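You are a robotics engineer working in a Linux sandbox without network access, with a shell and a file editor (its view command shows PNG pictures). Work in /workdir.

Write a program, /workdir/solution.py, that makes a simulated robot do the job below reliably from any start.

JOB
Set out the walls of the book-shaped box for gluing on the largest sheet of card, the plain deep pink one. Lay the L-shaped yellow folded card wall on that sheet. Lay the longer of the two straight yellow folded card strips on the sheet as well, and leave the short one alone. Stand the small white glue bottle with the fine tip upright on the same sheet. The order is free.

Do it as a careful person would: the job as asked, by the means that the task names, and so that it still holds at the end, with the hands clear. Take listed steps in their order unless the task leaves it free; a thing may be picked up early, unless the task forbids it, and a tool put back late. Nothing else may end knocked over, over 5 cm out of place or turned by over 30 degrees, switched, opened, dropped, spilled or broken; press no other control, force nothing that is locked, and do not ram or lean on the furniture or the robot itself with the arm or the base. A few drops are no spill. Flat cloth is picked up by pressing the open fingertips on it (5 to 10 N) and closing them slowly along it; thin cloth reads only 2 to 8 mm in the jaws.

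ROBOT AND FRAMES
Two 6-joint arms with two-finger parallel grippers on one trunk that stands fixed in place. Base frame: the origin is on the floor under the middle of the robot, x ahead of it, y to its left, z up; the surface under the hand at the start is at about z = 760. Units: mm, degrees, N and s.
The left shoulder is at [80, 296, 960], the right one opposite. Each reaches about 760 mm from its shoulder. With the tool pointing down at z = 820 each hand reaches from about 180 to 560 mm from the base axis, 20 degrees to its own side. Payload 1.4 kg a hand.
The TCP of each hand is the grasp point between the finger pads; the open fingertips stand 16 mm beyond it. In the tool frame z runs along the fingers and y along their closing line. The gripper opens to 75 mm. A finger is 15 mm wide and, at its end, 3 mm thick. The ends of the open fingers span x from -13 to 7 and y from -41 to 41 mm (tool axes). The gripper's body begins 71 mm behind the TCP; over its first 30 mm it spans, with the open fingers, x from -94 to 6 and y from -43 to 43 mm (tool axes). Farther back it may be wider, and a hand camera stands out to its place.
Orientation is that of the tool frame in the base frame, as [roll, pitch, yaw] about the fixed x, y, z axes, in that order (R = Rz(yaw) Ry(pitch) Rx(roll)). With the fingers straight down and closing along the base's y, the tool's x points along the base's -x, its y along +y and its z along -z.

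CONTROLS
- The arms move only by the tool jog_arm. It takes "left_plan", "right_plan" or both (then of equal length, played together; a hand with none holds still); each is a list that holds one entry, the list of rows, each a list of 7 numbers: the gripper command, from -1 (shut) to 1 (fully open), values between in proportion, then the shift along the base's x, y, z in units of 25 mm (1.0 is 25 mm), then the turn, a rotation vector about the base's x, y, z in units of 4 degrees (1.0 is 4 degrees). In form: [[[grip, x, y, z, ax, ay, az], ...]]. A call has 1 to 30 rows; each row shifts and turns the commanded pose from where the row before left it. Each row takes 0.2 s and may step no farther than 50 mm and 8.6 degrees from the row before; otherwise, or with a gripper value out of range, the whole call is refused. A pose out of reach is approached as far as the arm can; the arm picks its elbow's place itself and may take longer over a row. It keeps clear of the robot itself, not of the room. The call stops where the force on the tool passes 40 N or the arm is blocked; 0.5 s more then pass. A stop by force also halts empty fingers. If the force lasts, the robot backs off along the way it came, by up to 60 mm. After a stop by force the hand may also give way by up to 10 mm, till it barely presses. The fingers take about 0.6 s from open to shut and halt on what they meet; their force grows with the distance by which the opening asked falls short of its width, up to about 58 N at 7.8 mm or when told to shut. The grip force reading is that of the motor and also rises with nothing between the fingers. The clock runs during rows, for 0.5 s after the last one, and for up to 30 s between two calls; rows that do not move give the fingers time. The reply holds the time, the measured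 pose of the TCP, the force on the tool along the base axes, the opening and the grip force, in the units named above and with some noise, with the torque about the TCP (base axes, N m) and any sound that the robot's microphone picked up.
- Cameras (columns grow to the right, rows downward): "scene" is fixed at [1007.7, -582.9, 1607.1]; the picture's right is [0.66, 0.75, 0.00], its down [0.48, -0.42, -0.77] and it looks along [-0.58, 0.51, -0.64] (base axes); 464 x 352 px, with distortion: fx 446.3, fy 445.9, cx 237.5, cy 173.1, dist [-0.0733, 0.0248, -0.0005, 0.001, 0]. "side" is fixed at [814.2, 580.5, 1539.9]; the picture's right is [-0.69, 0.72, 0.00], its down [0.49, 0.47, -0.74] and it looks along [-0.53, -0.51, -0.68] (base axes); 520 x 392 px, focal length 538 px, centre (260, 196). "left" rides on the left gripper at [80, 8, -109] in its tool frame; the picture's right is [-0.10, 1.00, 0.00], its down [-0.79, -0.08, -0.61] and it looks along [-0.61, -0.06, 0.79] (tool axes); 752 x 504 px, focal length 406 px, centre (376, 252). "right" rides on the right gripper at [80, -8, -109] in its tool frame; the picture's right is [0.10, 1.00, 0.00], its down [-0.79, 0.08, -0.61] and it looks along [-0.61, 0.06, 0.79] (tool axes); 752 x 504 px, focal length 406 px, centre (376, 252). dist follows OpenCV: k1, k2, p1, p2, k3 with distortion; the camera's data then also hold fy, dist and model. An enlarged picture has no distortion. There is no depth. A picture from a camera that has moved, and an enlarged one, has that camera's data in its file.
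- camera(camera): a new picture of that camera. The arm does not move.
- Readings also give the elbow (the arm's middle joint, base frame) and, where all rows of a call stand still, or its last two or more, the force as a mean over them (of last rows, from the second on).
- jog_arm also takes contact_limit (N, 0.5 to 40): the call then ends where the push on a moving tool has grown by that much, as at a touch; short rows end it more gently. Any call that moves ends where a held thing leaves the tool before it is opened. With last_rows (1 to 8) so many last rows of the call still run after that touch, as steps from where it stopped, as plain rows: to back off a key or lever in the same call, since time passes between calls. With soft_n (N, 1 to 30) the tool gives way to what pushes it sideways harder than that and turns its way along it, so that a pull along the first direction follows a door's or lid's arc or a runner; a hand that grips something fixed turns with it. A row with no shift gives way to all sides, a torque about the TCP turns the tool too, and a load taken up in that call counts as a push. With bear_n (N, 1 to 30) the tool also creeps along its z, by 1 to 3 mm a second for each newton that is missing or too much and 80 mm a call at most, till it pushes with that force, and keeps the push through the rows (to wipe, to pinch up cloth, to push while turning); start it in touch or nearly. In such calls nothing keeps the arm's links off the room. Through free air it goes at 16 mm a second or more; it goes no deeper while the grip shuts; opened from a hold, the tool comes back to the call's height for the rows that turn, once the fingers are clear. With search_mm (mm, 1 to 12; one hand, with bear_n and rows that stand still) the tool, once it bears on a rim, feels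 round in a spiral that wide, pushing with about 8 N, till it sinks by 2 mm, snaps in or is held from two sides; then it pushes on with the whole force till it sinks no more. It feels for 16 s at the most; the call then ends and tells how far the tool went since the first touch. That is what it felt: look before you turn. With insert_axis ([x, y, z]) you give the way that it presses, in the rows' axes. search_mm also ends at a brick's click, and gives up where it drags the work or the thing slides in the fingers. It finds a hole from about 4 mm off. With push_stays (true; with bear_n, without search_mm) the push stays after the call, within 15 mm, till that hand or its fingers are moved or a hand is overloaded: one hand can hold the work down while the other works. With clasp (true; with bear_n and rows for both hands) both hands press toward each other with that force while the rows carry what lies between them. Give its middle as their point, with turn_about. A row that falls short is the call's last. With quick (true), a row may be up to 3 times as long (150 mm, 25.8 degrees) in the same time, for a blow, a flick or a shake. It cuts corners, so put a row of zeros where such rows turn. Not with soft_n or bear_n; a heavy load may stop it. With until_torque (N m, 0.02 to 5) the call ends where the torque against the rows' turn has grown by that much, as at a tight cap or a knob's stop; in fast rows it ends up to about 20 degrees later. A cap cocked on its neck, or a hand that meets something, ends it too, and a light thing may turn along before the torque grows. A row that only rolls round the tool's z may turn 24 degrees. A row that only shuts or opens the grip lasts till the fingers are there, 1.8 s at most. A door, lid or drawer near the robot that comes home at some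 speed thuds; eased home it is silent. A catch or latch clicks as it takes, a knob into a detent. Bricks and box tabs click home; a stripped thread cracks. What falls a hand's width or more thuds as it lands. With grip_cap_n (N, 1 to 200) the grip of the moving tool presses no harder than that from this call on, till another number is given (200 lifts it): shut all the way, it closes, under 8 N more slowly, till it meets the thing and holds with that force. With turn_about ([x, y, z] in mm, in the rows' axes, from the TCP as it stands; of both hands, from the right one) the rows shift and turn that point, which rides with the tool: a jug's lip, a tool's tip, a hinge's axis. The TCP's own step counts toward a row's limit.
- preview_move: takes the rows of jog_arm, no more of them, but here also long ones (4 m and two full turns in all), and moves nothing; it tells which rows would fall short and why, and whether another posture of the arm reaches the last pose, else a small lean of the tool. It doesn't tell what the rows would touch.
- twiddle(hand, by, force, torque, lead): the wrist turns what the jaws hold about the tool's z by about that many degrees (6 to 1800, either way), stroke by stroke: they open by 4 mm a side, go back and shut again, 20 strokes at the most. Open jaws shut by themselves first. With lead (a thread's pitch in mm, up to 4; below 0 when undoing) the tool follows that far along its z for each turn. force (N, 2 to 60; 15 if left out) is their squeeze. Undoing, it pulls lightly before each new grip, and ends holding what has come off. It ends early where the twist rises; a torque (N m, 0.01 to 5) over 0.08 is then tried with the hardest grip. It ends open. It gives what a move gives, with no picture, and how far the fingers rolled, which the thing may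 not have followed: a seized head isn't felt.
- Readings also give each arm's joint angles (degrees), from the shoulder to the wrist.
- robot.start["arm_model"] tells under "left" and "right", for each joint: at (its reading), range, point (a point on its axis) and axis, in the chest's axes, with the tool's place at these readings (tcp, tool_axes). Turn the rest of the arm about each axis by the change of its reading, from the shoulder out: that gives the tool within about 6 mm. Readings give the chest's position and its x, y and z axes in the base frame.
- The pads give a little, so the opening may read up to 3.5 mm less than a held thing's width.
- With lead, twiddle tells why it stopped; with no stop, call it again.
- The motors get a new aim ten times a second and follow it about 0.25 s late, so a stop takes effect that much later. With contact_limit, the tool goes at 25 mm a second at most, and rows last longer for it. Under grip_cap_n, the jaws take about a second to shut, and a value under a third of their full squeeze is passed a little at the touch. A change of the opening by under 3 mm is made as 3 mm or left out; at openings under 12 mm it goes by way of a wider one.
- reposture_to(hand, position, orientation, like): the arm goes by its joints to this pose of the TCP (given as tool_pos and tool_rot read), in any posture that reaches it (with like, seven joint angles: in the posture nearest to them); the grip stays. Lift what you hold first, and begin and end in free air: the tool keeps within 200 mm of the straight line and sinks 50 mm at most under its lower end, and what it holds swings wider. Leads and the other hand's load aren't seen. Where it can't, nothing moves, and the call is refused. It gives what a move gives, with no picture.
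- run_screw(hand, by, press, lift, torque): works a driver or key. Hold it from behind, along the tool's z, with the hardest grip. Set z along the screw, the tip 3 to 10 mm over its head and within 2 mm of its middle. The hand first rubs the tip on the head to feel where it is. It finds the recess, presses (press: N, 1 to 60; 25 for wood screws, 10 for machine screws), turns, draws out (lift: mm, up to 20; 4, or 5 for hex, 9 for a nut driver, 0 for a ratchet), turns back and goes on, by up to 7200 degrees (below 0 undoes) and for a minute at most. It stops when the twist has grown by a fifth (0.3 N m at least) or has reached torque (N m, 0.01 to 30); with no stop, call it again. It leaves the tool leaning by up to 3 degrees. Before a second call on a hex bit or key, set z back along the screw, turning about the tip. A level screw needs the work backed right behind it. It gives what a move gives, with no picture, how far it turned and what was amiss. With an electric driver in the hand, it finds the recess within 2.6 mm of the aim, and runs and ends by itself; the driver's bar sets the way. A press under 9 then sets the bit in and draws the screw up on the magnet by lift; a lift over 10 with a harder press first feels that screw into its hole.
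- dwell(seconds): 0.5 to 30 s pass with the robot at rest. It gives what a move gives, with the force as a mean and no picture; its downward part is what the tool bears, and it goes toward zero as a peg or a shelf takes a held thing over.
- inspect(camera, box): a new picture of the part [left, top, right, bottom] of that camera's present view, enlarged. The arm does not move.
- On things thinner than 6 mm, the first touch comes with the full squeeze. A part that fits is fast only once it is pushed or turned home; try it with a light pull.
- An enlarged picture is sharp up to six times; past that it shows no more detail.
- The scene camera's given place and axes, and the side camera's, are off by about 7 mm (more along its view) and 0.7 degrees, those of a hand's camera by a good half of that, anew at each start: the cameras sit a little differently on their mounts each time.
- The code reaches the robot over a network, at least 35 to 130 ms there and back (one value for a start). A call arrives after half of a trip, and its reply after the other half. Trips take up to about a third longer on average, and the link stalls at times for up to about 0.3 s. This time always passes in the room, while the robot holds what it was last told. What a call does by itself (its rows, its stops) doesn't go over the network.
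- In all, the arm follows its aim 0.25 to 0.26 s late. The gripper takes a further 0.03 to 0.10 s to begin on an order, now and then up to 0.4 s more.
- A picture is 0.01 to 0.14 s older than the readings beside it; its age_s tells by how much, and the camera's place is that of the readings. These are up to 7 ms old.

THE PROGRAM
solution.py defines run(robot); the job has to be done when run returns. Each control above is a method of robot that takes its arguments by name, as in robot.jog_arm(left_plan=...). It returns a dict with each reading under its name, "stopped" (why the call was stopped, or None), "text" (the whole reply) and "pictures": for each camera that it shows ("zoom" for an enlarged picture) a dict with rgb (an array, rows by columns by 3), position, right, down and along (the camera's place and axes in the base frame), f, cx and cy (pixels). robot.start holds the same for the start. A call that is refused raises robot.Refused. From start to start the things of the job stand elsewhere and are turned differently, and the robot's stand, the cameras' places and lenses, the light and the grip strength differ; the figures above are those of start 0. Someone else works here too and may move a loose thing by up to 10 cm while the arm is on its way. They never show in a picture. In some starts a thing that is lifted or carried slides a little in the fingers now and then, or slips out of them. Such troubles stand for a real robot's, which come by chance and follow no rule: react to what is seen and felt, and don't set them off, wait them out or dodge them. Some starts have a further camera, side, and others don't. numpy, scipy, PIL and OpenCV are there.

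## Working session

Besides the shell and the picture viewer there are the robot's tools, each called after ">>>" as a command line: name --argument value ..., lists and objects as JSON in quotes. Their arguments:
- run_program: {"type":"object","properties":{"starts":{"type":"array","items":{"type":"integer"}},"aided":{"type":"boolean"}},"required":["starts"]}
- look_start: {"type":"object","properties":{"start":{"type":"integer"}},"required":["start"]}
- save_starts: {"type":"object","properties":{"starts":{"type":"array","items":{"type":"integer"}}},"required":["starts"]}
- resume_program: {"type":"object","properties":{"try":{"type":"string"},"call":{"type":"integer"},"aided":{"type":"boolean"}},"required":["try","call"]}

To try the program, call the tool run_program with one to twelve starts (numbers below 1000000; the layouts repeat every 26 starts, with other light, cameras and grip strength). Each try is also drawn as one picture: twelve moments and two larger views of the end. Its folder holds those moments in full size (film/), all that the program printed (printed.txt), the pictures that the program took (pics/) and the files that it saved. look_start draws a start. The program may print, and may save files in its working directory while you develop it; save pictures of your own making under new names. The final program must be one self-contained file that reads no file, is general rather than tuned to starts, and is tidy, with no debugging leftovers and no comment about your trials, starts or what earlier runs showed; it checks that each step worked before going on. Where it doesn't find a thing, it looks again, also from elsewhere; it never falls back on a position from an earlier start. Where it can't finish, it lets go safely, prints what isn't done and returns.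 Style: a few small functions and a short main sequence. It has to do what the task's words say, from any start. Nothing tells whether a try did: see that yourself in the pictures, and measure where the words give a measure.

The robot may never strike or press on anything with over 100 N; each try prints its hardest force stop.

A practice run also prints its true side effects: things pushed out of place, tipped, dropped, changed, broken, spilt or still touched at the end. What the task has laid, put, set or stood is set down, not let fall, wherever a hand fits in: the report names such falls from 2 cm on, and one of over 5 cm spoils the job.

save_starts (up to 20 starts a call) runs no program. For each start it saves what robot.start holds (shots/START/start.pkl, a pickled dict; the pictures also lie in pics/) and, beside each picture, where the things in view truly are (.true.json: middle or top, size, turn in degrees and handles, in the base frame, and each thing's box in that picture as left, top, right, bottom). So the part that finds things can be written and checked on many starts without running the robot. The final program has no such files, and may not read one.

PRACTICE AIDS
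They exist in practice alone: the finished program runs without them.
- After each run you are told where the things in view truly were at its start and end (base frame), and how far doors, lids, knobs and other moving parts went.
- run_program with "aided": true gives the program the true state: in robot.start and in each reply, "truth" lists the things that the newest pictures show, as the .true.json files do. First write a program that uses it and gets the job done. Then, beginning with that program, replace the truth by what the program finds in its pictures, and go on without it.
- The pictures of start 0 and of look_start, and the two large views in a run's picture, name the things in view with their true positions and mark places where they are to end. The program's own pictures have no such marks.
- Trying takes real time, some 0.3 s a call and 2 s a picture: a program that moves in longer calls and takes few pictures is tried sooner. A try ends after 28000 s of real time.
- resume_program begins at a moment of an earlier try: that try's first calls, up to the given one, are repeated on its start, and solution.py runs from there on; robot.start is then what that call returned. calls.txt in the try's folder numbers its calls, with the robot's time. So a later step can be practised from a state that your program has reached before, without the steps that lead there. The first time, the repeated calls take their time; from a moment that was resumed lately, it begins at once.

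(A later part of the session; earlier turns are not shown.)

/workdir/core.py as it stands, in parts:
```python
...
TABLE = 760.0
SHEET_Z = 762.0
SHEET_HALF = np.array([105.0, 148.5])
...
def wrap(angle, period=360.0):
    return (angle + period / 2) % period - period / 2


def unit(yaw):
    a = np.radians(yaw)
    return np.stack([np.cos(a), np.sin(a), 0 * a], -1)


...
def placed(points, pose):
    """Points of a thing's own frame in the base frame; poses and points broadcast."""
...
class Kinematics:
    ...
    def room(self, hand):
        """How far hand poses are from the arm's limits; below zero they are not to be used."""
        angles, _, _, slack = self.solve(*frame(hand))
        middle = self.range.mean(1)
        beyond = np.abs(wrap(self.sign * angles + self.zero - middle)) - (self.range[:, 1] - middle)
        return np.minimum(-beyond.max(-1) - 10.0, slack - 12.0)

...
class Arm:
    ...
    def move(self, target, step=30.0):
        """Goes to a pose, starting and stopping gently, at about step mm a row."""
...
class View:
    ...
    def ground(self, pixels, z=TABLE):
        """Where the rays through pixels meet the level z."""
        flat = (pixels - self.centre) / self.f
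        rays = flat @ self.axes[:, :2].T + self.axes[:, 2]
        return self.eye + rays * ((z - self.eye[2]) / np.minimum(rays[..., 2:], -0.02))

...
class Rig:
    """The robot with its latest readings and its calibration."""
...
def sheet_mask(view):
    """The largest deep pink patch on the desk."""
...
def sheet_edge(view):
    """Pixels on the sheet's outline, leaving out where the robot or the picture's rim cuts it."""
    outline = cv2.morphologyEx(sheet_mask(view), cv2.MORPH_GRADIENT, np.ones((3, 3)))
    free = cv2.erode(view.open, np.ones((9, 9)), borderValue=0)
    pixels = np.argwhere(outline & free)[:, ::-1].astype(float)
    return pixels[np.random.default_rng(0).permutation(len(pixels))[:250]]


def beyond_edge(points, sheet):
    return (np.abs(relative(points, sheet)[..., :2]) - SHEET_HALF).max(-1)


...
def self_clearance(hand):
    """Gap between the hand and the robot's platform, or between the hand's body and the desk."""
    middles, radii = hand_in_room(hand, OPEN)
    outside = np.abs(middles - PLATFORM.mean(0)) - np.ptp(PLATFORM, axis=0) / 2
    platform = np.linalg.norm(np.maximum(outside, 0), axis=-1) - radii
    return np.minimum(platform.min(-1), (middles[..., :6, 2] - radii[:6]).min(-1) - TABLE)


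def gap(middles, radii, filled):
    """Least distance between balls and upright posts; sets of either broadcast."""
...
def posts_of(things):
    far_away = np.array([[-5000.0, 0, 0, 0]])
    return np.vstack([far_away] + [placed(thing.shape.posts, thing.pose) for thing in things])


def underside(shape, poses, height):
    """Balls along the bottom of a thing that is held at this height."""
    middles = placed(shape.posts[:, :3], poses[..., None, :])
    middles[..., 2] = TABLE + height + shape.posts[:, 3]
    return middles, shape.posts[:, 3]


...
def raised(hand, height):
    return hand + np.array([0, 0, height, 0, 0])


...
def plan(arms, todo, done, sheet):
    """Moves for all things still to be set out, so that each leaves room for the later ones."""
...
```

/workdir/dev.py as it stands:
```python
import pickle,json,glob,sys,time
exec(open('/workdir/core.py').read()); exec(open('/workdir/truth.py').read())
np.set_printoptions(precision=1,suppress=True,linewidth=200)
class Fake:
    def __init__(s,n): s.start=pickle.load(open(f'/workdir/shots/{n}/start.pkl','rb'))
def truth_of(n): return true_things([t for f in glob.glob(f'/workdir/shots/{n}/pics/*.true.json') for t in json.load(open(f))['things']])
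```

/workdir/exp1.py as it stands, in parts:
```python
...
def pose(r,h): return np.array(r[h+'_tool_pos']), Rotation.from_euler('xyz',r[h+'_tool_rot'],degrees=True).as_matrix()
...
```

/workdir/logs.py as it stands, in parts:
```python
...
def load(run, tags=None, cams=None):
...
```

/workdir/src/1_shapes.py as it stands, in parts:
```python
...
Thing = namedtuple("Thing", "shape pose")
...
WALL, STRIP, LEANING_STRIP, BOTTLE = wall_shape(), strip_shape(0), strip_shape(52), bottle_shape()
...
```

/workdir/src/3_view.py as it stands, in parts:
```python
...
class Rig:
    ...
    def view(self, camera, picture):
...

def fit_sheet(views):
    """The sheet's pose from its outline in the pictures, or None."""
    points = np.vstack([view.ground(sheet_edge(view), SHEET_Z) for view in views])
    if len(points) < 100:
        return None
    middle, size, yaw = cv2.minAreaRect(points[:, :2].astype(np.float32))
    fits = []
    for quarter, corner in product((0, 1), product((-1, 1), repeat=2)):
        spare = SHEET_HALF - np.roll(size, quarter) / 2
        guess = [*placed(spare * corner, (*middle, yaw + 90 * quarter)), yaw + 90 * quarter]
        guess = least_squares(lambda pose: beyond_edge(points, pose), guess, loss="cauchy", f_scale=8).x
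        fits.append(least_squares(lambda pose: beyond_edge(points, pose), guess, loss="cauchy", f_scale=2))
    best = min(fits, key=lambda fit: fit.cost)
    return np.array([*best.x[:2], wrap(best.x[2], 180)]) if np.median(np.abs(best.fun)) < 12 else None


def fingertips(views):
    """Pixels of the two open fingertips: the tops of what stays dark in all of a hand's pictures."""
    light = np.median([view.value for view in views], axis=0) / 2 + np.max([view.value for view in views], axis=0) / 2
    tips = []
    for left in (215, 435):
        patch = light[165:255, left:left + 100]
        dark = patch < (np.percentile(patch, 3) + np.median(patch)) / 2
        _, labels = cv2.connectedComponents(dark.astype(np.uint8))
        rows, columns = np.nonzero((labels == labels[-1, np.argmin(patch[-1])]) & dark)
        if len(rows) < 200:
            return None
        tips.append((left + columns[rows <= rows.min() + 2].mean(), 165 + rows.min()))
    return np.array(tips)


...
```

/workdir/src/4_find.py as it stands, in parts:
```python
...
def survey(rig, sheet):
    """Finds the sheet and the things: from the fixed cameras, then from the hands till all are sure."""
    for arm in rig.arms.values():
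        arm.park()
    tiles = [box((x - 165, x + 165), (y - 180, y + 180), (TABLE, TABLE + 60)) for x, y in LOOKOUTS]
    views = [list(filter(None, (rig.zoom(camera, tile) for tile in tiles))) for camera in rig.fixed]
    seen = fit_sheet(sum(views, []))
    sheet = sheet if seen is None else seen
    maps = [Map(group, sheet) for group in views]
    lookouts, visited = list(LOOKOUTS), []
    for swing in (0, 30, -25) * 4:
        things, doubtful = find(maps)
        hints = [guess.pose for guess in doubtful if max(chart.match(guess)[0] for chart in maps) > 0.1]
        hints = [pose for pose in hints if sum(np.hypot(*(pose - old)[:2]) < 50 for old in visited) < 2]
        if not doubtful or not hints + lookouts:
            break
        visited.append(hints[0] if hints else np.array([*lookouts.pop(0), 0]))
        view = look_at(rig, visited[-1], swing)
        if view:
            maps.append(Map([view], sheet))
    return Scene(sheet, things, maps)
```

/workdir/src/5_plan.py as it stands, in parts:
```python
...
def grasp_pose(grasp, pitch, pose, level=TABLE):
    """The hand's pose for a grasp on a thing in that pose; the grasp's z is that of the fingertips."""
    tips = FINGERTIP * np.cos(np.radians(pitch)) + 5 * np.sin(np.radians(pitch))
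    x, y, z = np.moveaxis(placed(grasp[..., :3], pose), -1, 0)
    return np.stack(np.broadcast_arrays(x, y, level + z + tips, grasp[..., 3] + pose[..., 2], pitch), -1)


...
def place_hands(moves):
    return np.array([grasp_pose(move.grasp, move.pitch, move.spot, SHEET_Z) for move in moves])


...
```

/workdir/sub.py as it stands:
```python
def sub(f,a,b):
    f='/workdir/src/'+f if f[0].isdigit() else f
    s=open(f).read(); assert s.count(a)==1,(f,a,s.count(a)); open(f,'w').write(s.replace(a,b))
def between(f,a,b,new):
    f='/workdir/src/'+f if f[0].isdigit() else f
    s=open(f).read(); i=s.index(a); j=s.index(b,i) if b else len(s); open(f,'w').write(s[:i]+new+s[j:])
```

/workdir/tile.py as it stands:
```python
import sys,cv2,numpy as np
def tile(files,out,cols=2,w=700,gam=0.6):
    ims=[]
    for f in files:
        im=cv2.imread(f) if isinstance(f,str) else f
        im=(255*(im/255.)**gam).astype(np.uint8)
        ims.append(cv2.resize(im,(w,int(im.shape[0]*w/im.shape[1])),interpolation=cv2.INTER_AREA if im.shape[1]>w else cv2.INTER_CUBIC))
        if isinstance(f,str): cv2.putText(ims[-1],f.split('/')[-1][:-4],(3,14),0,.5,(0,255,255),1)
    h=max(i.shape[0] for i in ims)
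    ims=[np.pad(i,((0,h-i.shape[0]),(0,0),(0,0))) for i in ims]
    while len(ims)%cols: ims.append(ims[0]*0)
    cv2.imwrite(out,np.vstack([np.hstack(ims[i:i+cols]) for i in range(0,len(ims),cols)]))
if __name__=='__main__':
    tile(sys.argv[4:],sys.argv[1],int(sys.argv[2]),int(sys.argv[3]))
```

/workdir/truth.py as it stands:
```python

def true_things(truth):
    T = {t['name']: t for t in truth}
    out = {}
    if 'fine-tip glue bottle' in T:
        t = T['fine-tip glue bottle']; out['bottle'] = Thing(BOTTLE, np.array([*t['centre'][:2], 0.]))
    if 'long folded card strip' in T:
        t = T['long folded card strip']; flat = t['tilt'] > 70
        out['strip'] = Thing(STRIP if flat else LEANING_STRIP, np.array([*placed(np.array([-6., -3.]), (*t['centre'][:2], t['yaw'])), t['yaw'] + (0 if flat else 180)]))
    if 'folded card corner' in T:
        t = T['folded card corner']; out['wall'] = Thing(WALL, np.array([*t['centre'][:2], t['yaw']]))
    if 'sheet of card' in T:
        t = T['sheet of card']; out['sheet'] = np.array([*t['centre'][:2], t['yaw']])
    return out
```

View /workdir/v/a.png

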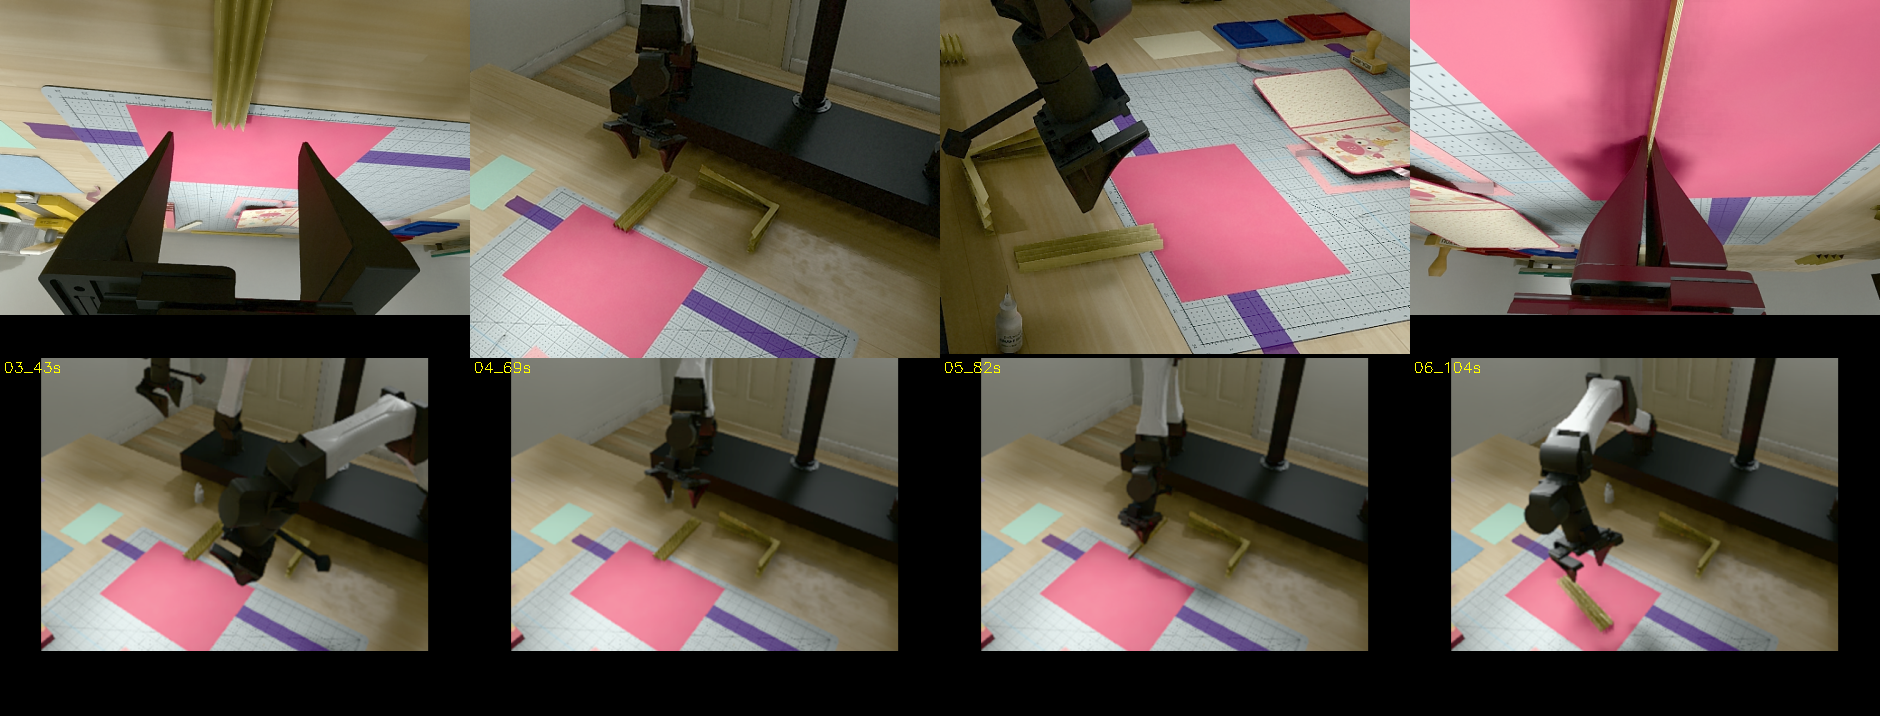

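```bash
cd /workdir && cat tplan.py; python - <<'E'
exec(open('logs.py').read())
V=load('010_start141',['survey3']); V=[v for v in V if not v.joints]
pts=np.vstack([v.ground(sheet_edge(v),SHEET_Z) for v in V]); print(len(pts))
for g in [(650,.7,-7),(632,-2,0)]:
    f=least_squares(lambda p: beyond_edge(pts,p),g,loss='cauchy',f_scale=2); print(f.x,f.cost,np.median(abs(f.fun)),(f.fun>4).mean())
im=np.zeros((500,500,3),np.uint8)
for v in V:
    for p in v.ground(sheet_edge(v),SHEET_Z): cv2.circle(im,(int(p[0]-380),int(p[1]+250)),1,(0,255,0) if v.camera=='scene' else (0,0,255))
tile([im]+[np.where(sheet_mask(v)[...,None]>0,v.rgb[...,::-1],v.rgb[...,::-1]//2) for v in V if sheet_mask(v).any()][:7],'v/a.png',4,440,.8)
E
```

```text
exec(open('dev.py').read())
rig=Rig(Fake(0)); arms=list(rig.arms.values()); ims=[]
for n in range(26):
    T=truth_of(n); t=time.time(); things=[T['bottle'],T['strip'],T['wall']]
    cost,moves=plan(arms,things,[],T['sheet']); out=[]
    for m in moves:
        things=[x for x in things if x is not m.thing]; ob=posts_of(things); h=carry_height(m,ob)
        g=gap(*hand_in_room(grasp_pose(m.grasp,m.pitch,m.thing.pose),m.thing.shape.opening),ob); g2=min(gap(*hand_in_room(place_hands([m])[0],m.thing.shape.opening),ob),gap(*underside(m.thing.shape,m.spot,0),ob))
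        things.append(Thing(m.thing.shape,m.spot))
        out.append(f"{m.thing.shape.name[0:2]} {m.arm.side[0]} p{m.pitch:.0f} m{rim_margin(m.thing.shape,m.spot,T['sheet']):.0f} h{h} g{min(g,99):.0f}/{min(g2,99):.0f}")
    print(n,'%.1f %.1fs'%(cost,time.time()-t),' | '.join(out))
2184
[650.    0.7  -7. ] 14627.308052244745 11.095888235151143 0.14972527472527472
[634.2  -2.9   0.4] 15088.331444830372 21.75192490673256 0.0
```

View /workdir/v/a.png

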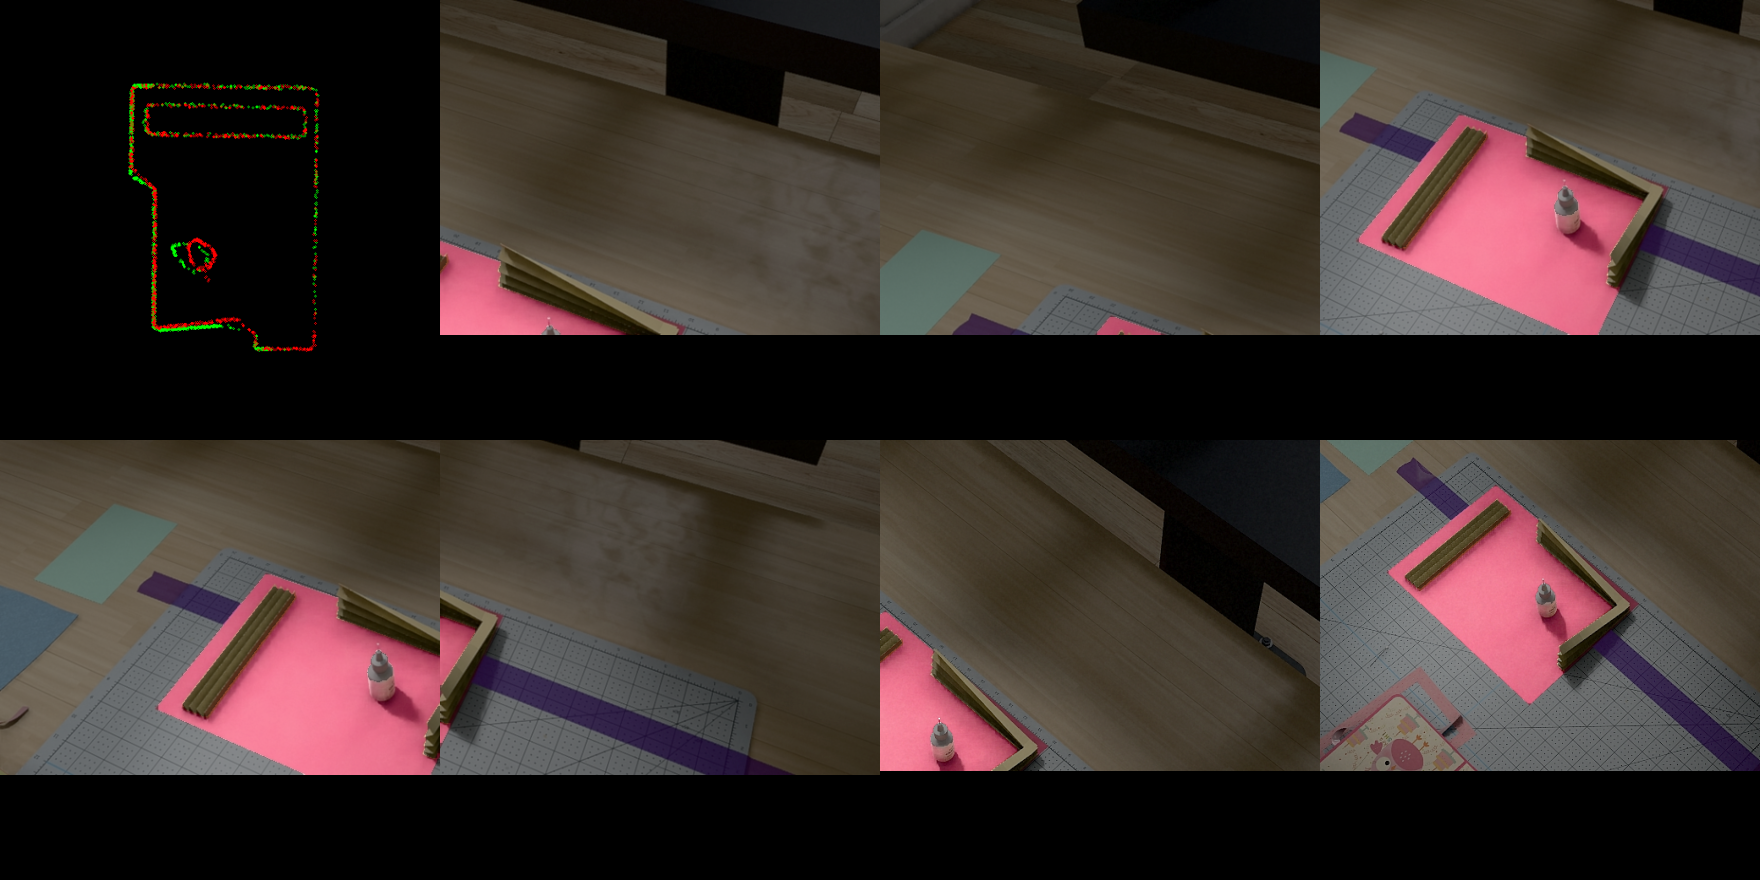

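```bash
cd /workdir && python - <<'E'
from sub import *
between('3_view.py','def fit_sheet','def fingertips','''def fit_sheet(views, guesses=()):
    """The sheet's pose from its outline in the pictures, or None; things may hide parts of it."""
    points = np.vstack([view.ground(sheet_edge(view), SHEET_Z) for view in views])
    if len(points) < 100:
        return None

    def fitted(pose, loss, scale):
        return least_squares(lambda pose: beyond_edge(points, pose), pose, loss=loss, f_scale=scale).x

    def support(pose):
        beyond = beyond_edge(points, pose)
        return np.exp(-np.abs(beyond) / 3).mean() - 0.3 * np.mean(beyond > 6)

    middle, size, yaw = cv2.minAreaRect(points[:, :2].astype(np.float32))
    rough = [[*placed((SHEET_HALF - np.roll(size, quarter) / 2) * corner, (*middle, yaw + 90 * quarter)), yaw + 90 * quarter]
             for quarter, corner in product((0, 1), product((-1, 1), repeat=2))]
    guesses = [*guesses, *rough, *(fitted(pose, "cauchy", 8) for pose in rough)]
    best = max((fitted(pose, "arctan", 3) for pose in guesses), key=support)
    return np.array([*best[:2], wrap(best[2], 180)]) if support(best) > 0.08 else None


''')
sub('4_find.py','fit_sheet(sum(views, []))','fit_sheet(sum(views, []), [sheet])')
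sub('5_plan.py','''    return np.array([grasp_pose(move.grasp, move.pitch, move.spot, SHEET_Z) for move in moves])
''','''    """The hand's poses for setting down, with the fingertips well clear of the sheet."""
    return np.array([grasp_pose(move.grasp, move.pitch, move.spot, SHEET_Z + max(6 - move.grasp[2], 0)) for move in moves])
''')
E
./build.sh truth.py shadow.py; python - <<'E'
exec(open('logs.py').read())
import os
for run in sorted(os.listdir('runs')):
    if run[:3] not in('009','010') or run[-3:] in('104',): continue
    V=[v for v in load(run) if not v.joints]; out=[]
    C=[v for v in V if v.L['tag']=='calib' and not v.zoomed]; n=len(C)//2
    out.append(fit_sheet(C[n:2*n]))
    t=time.time()
    for tag in list(dict.fromkeys(v.L['tag'] for v in V if v.L['tag'][0]=='s'))[-2:]:
        W=[v for v in V if v.L['tag']==tag]; out+= [fit_sheet(W),fit_sheet([v for v in W if v.camera=='scene'],[W[0].L['sheet']])]
    print(run[9:],n,*[o.round().astype(int) if o is not None else None for o in out],'%.1f'%(time.time()-t))
E
```

```text
103 2 [ 524 -148    0] 0.0
105 2 [526 -52   0] [533 -50   0] [533 -49   0] [533 -50   0] [533 -50   0] 0.9
106 2 [532  61   1] [534  49   1] [534  49   1] [535  49   1] [535  49   1] 1.5
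107 2 [568  -2   0] [582   0   0] [582   0   0] [583   0   0] [583   0   0] 1.0
108 2 [ 570 -110    0] [ 581 -103    0] [ 581 -103    0] [ 581 -103    0] [ 581 -103    0] 1.0
109 2 [531 -88   0] [533 -96   0] [532 -96   0] [533 -96   0] [533 -96   0] 0.8
110 2 [523 -15   0] [533   1   0] [533   1   0] [533   1   0] [533   1   0] 1.0
111 2 [622 -50   0] [632 -50   0] [632 -50   0] [631 -51   0] [630 -51   0] 0.7
112 2 [586 -50  -1] [584 -51   0] [584 -51   0] [584 -51   0] [583 -51   0] 1.0
113 2 [635 -95   0] [634 -98   0] [634 -98   0] [634 -98   0] [634 -98   0] 0.7
114 2 [ 529 -105    1] [ 533 -101    0] [ 534 -101    0] [ 533 -101    0] [ 534 -101    0] 0.7
129 2 [ 533 -152    0] [ 543 -158   -2] [ 544 -158   -2] [ 543 -158   -2] [ 543 -157   -2] 0.7
130 2 [532  48  -1] [534  50   0] [534  50   0] [534  50   0] [534  50   0] 1.2
137 2 [616 -52   0] [629 -50   0] [629 -51   0] [629 -50   0] [629 -50   0] 0.7
141 2 [631   2   0] [634  -3   1] [634  -3   1] [632  -2   1] [632  -2   1] 1.0
142 2 [571  -4  -1] [580   1   0] [580   1   0] [580   1   0] [580   1   0] 0.6
143 2 [521 -49   0] [530 -53   0] [530 -53   0] [531 -53   0] [531 -53   0] 0.7
144 2 [ 585 -100    0] [ 584 -100    0] [ 584 -100    0] [ 584 -100    0] [ 584 -100    0] 0.6
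147 2 [ 590 -111    0] [ 585 -102    0] [ 585 -102    0] [ 585 -102    0] [ 585 -102    0] 0.6
148 2 [525 -54   1] [530 -50  -2] [530 -50  -2] [530 -50  -2] [530 -50  -2] 0.9
152 2 [581  -1   0] [585  -1   0] [585  -1   0] [585  -1   0] [585  -1   0] 0.7
```

```bash
cd /workdir && cat > tdisp.py <<'E'
exec(open('dev.py').read())
rig=Rig(Fake(0)); arms=list(rig.arms.values()); rng=np.random.default_rng(int(sys.argv[1]))
for trial in range(int(sys.argv[2])):
    n=rng.integers(26); T=truth_of(n); k=rng.choice(['bottle','strip','wall','wall'])
    while True:
        t=Thing(T[k].shape if k!='strip' else STRIP,T[k].pose+unit(rng.uniform(0,360))*rng.uniform(50,100)+(0,0,rng.uniform(-25,25)))
        rest=[T[j] for j in('bottle','strip','wall') if j!=k]
        if gap(*underside(t.shape,t.pose,0),posts_of(rest))>5 and placed(np.vstack(t.shape.parts),t.pose)[:,0].min()>190: break
    t0=time.time(); cost,moves=plan(arms,rest+[t],[],T['sheet'])
    print(n,k,t.pose.round(),'%.1f'%cost,'%.0fs'%(time.time()-t0),flush=True)
E
(OMP_NUM_THREADS=1 python tdisp.py 1 60 > /tmp/a.txt & OMP_NUM_THREADS=1 python tdisp.py 2 60 > /tmp/b.txt; wait); cat /tmp/a.txt /tmp/b.txt | awk '{print $(NF-1), $0}' | sort -g -r | cut -d' ' -f2- | head -24; python - <<'E'
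exec(open('dev.py').read())
rig=Rig(Fake(0)); a=rig.arms['right']; print(a.kin.range)
for z,p in((20,-35),(20,-25),(40,45),(40,55),(20,45),(20,55),(40,-35),(40,-45)):
    print('z',z,'pitch',p)
    for r in (200,300,400,500,600):
        h=np.array([[80+r,-296,TABLE+z,hd,p] for hd in range(-180,180,15)],float)
        print('  ',r,''.join('#' if x>0 else '.' for x in np.minimum(a.kin.room(h),a.kin.room(raised(h,50)))),end='')
    print('  clear %.0f'%self_clearance(h)[0])
E
```

```text
20 wall [413. 203.  10.] 6.8 4s
16 strip [549. -25. -34.] 5.9 6s
5 wall [299.  -8.  22.] 5.8 12s
16 strip [549.   2. -52.] 5.6 7s
20 strip [496.  31. -10.] 5.3 5s
20 bottle [ 390. -217.    8.] 5.3 5s
20 wall [512. 318.  17.] 5.2 5s
20 bottle [ 376. -236.   10.] 5.2 5s
2 bottle [226. -55.  16.] 4.5 9s
2 bottle [213. -11.  14.] 4.4 9s
24 bottle [ 211. -108.   -4.] 4.1 9s
23 bottle [ 232. -195.   15.] 4.1 10s
15 wall [ 422.  -39. -148.] 4.0 13s
10 wall [315. 223. 171.] 3.6 11s
23 wall [259.  55. 179.] 3.4 12s
11 strip [361. -20. -19.] 3.4 11s
23 wall [341. 140. 167.] 3.3 13s
11 bottle [ 253. -118.  -17.] 3.1 10s
2 strip [364. -53.  13.] 2.9 11s
11 bottle [ 257. -167.  -22.] 2.9 9s
9 strip [ 358. -118.   -9.] 2.8 11s
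11 strip [ 426. -103.    1.] 2.7 10s
16 strip [411.  22. -69.] 2.6 12s
11 wall [453. 238. 110.] 2.6 11s
[[-148.  173.]
 [ -88.  118.]
 [   2.  175.]
 [ -88.   88.]
 [   2.  178.]
 [-118.  118.]]
z 20 pitch -35
   200 ....##################..   300 ....#####.......#####...   400 ....###...........###...   500 .....#.............#....   600 ........................  clear 27
z 20 pitch -25
   200 ....##################..   300 ....#######...#######...   400 ....####.........####...   500 .....#.............#....   600 ........................  clear 48
z 40 pitch 45
   200 .......###.....###......   300 .......###########......   400 ......#############.....   500 .......###########......   600 ..........#####.........  clear 40
z 40 pitch 55
   200 ........#.......#.......   300 .......###########......   400 .......###########......   500 .......###########......   600 .........#######........  clear 16
z 20 pitch 45
   200 .......###......##......   300 .......###########......   400 ......#############.....   500 .......###########......   600 ..........#####.........  clear 20
z 20 pitch 55
   200 ........#.......#.......   300 .......#####.#####......   400 .......###########......   500 .......###########......   600 .........#######........  clear -4
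z 40 pitch -35
   200 ....##################..   300 ....#####.......#####...   400 ....###...........###...   500 .....#.............#....   600 ........................  clear 47
z 40 pitch -45
   200 ....######......######..   300 ....####.........####...   400 ....###...........###...   500 .....#.............#....   600 ........................  clear 27
```

```bash
cd /workdir && for r in runs/010*; do echo -n "${r:14} "; grep survey0 $r/notes.txt | sed 's/ m-[0-9]*//g; s/short \[[^]]*\]//; s/.*maps//'; done; python - <<'E'
import pickle,glob,numpy as np
for f in sorted(glob.glob('runs/00[6-9]*/log.pkl')):
    L=pickle.load(open(f,'rb')); last={}; out=[]
    for l in L:
        for k,t in l['truth'].items():
            c=np.array(t['centre'])
            if k in last and np.linalg.norm(c-last[k][0])>4: out.append(f"{k[:9]} {np.linalg.norm(c-last[k][0]):.0f} {last[k][1]}>{l['tag']}")
            last[k]=(c,l['tag'])
    print(f[5:18],[o for o in out if 'calib' in o or 'sheet' in o or ' survey0>survey0' in o])
E
```

```text
129  [ 530.6 -154.9   -0.2] strip [ 350. -193.    1.] wall [295. -44.   2.]  bottle [ 228. -318.    0.]
130  [533.7  49.9  -0.2] strip [352.   8.   0.] wall [330. 370. 124.]  bottle [370. -59.   0.]
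137  [630.8 -49.4   0.2] strip [449. -89.   0.]  wall [415. 179. 267.] bottle [ 467. -263.    0.]
141  [634.4   0.7   0.1] strip [454. -39.   0.] wall [445. 319.  90.]  bottle [ 333. -154.    0.]
142  [580.4   1.2  -0.2] strip [401. -39.   0.] wall [357.  75. 273.]  bottle [ 366. -108.    0.]
143  [530.  -52.9  -0.2]  strip [349. -93.   0.] wall [319. 125. 269.] bottle [ 353. -134.    0.]
144  [ 584.  -100.5    0.4] strip [ 404. -141.   -3.] wall [390. 200. 200.]  bottle [ 316. -171.    0.]
147  [ 584.9 -102.1    0.1] strip [ 404. -142.    1.]  wall [382. 245. 158.] bottle [ 350. -240.    0.]
148  [532.5 -52.8  -0.2] strip [352. -92.  -1.] wall [325. 276. 146.]  bottle [ 391. -229.    0.]
152  [585.4  -0.5  -0.2] strip [403. -40.   0.] wall [377. 239. 271.]  bottle [ 361. -252.    0.]
006_start6/lo []
007_start15/l []
007_start16/l ['card blan 360 calib>calib', 'card blan 360 calib>calib']
007_start20/l []
007_start25/l []
008_start0/lo []
008_start19/l []
008_start2/lo ['sheet of  5 move1 wall>survey2']
008_start20/l []
009_start103/ []
009_start104/ []
009_start105/ []
009_start106/ []
009_start107/ []
009_start108/ []
009_start109/ []
009_start110/ []
009_start111/ []
009_start112/ []
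009_start113/ []
009_start114/ []
```

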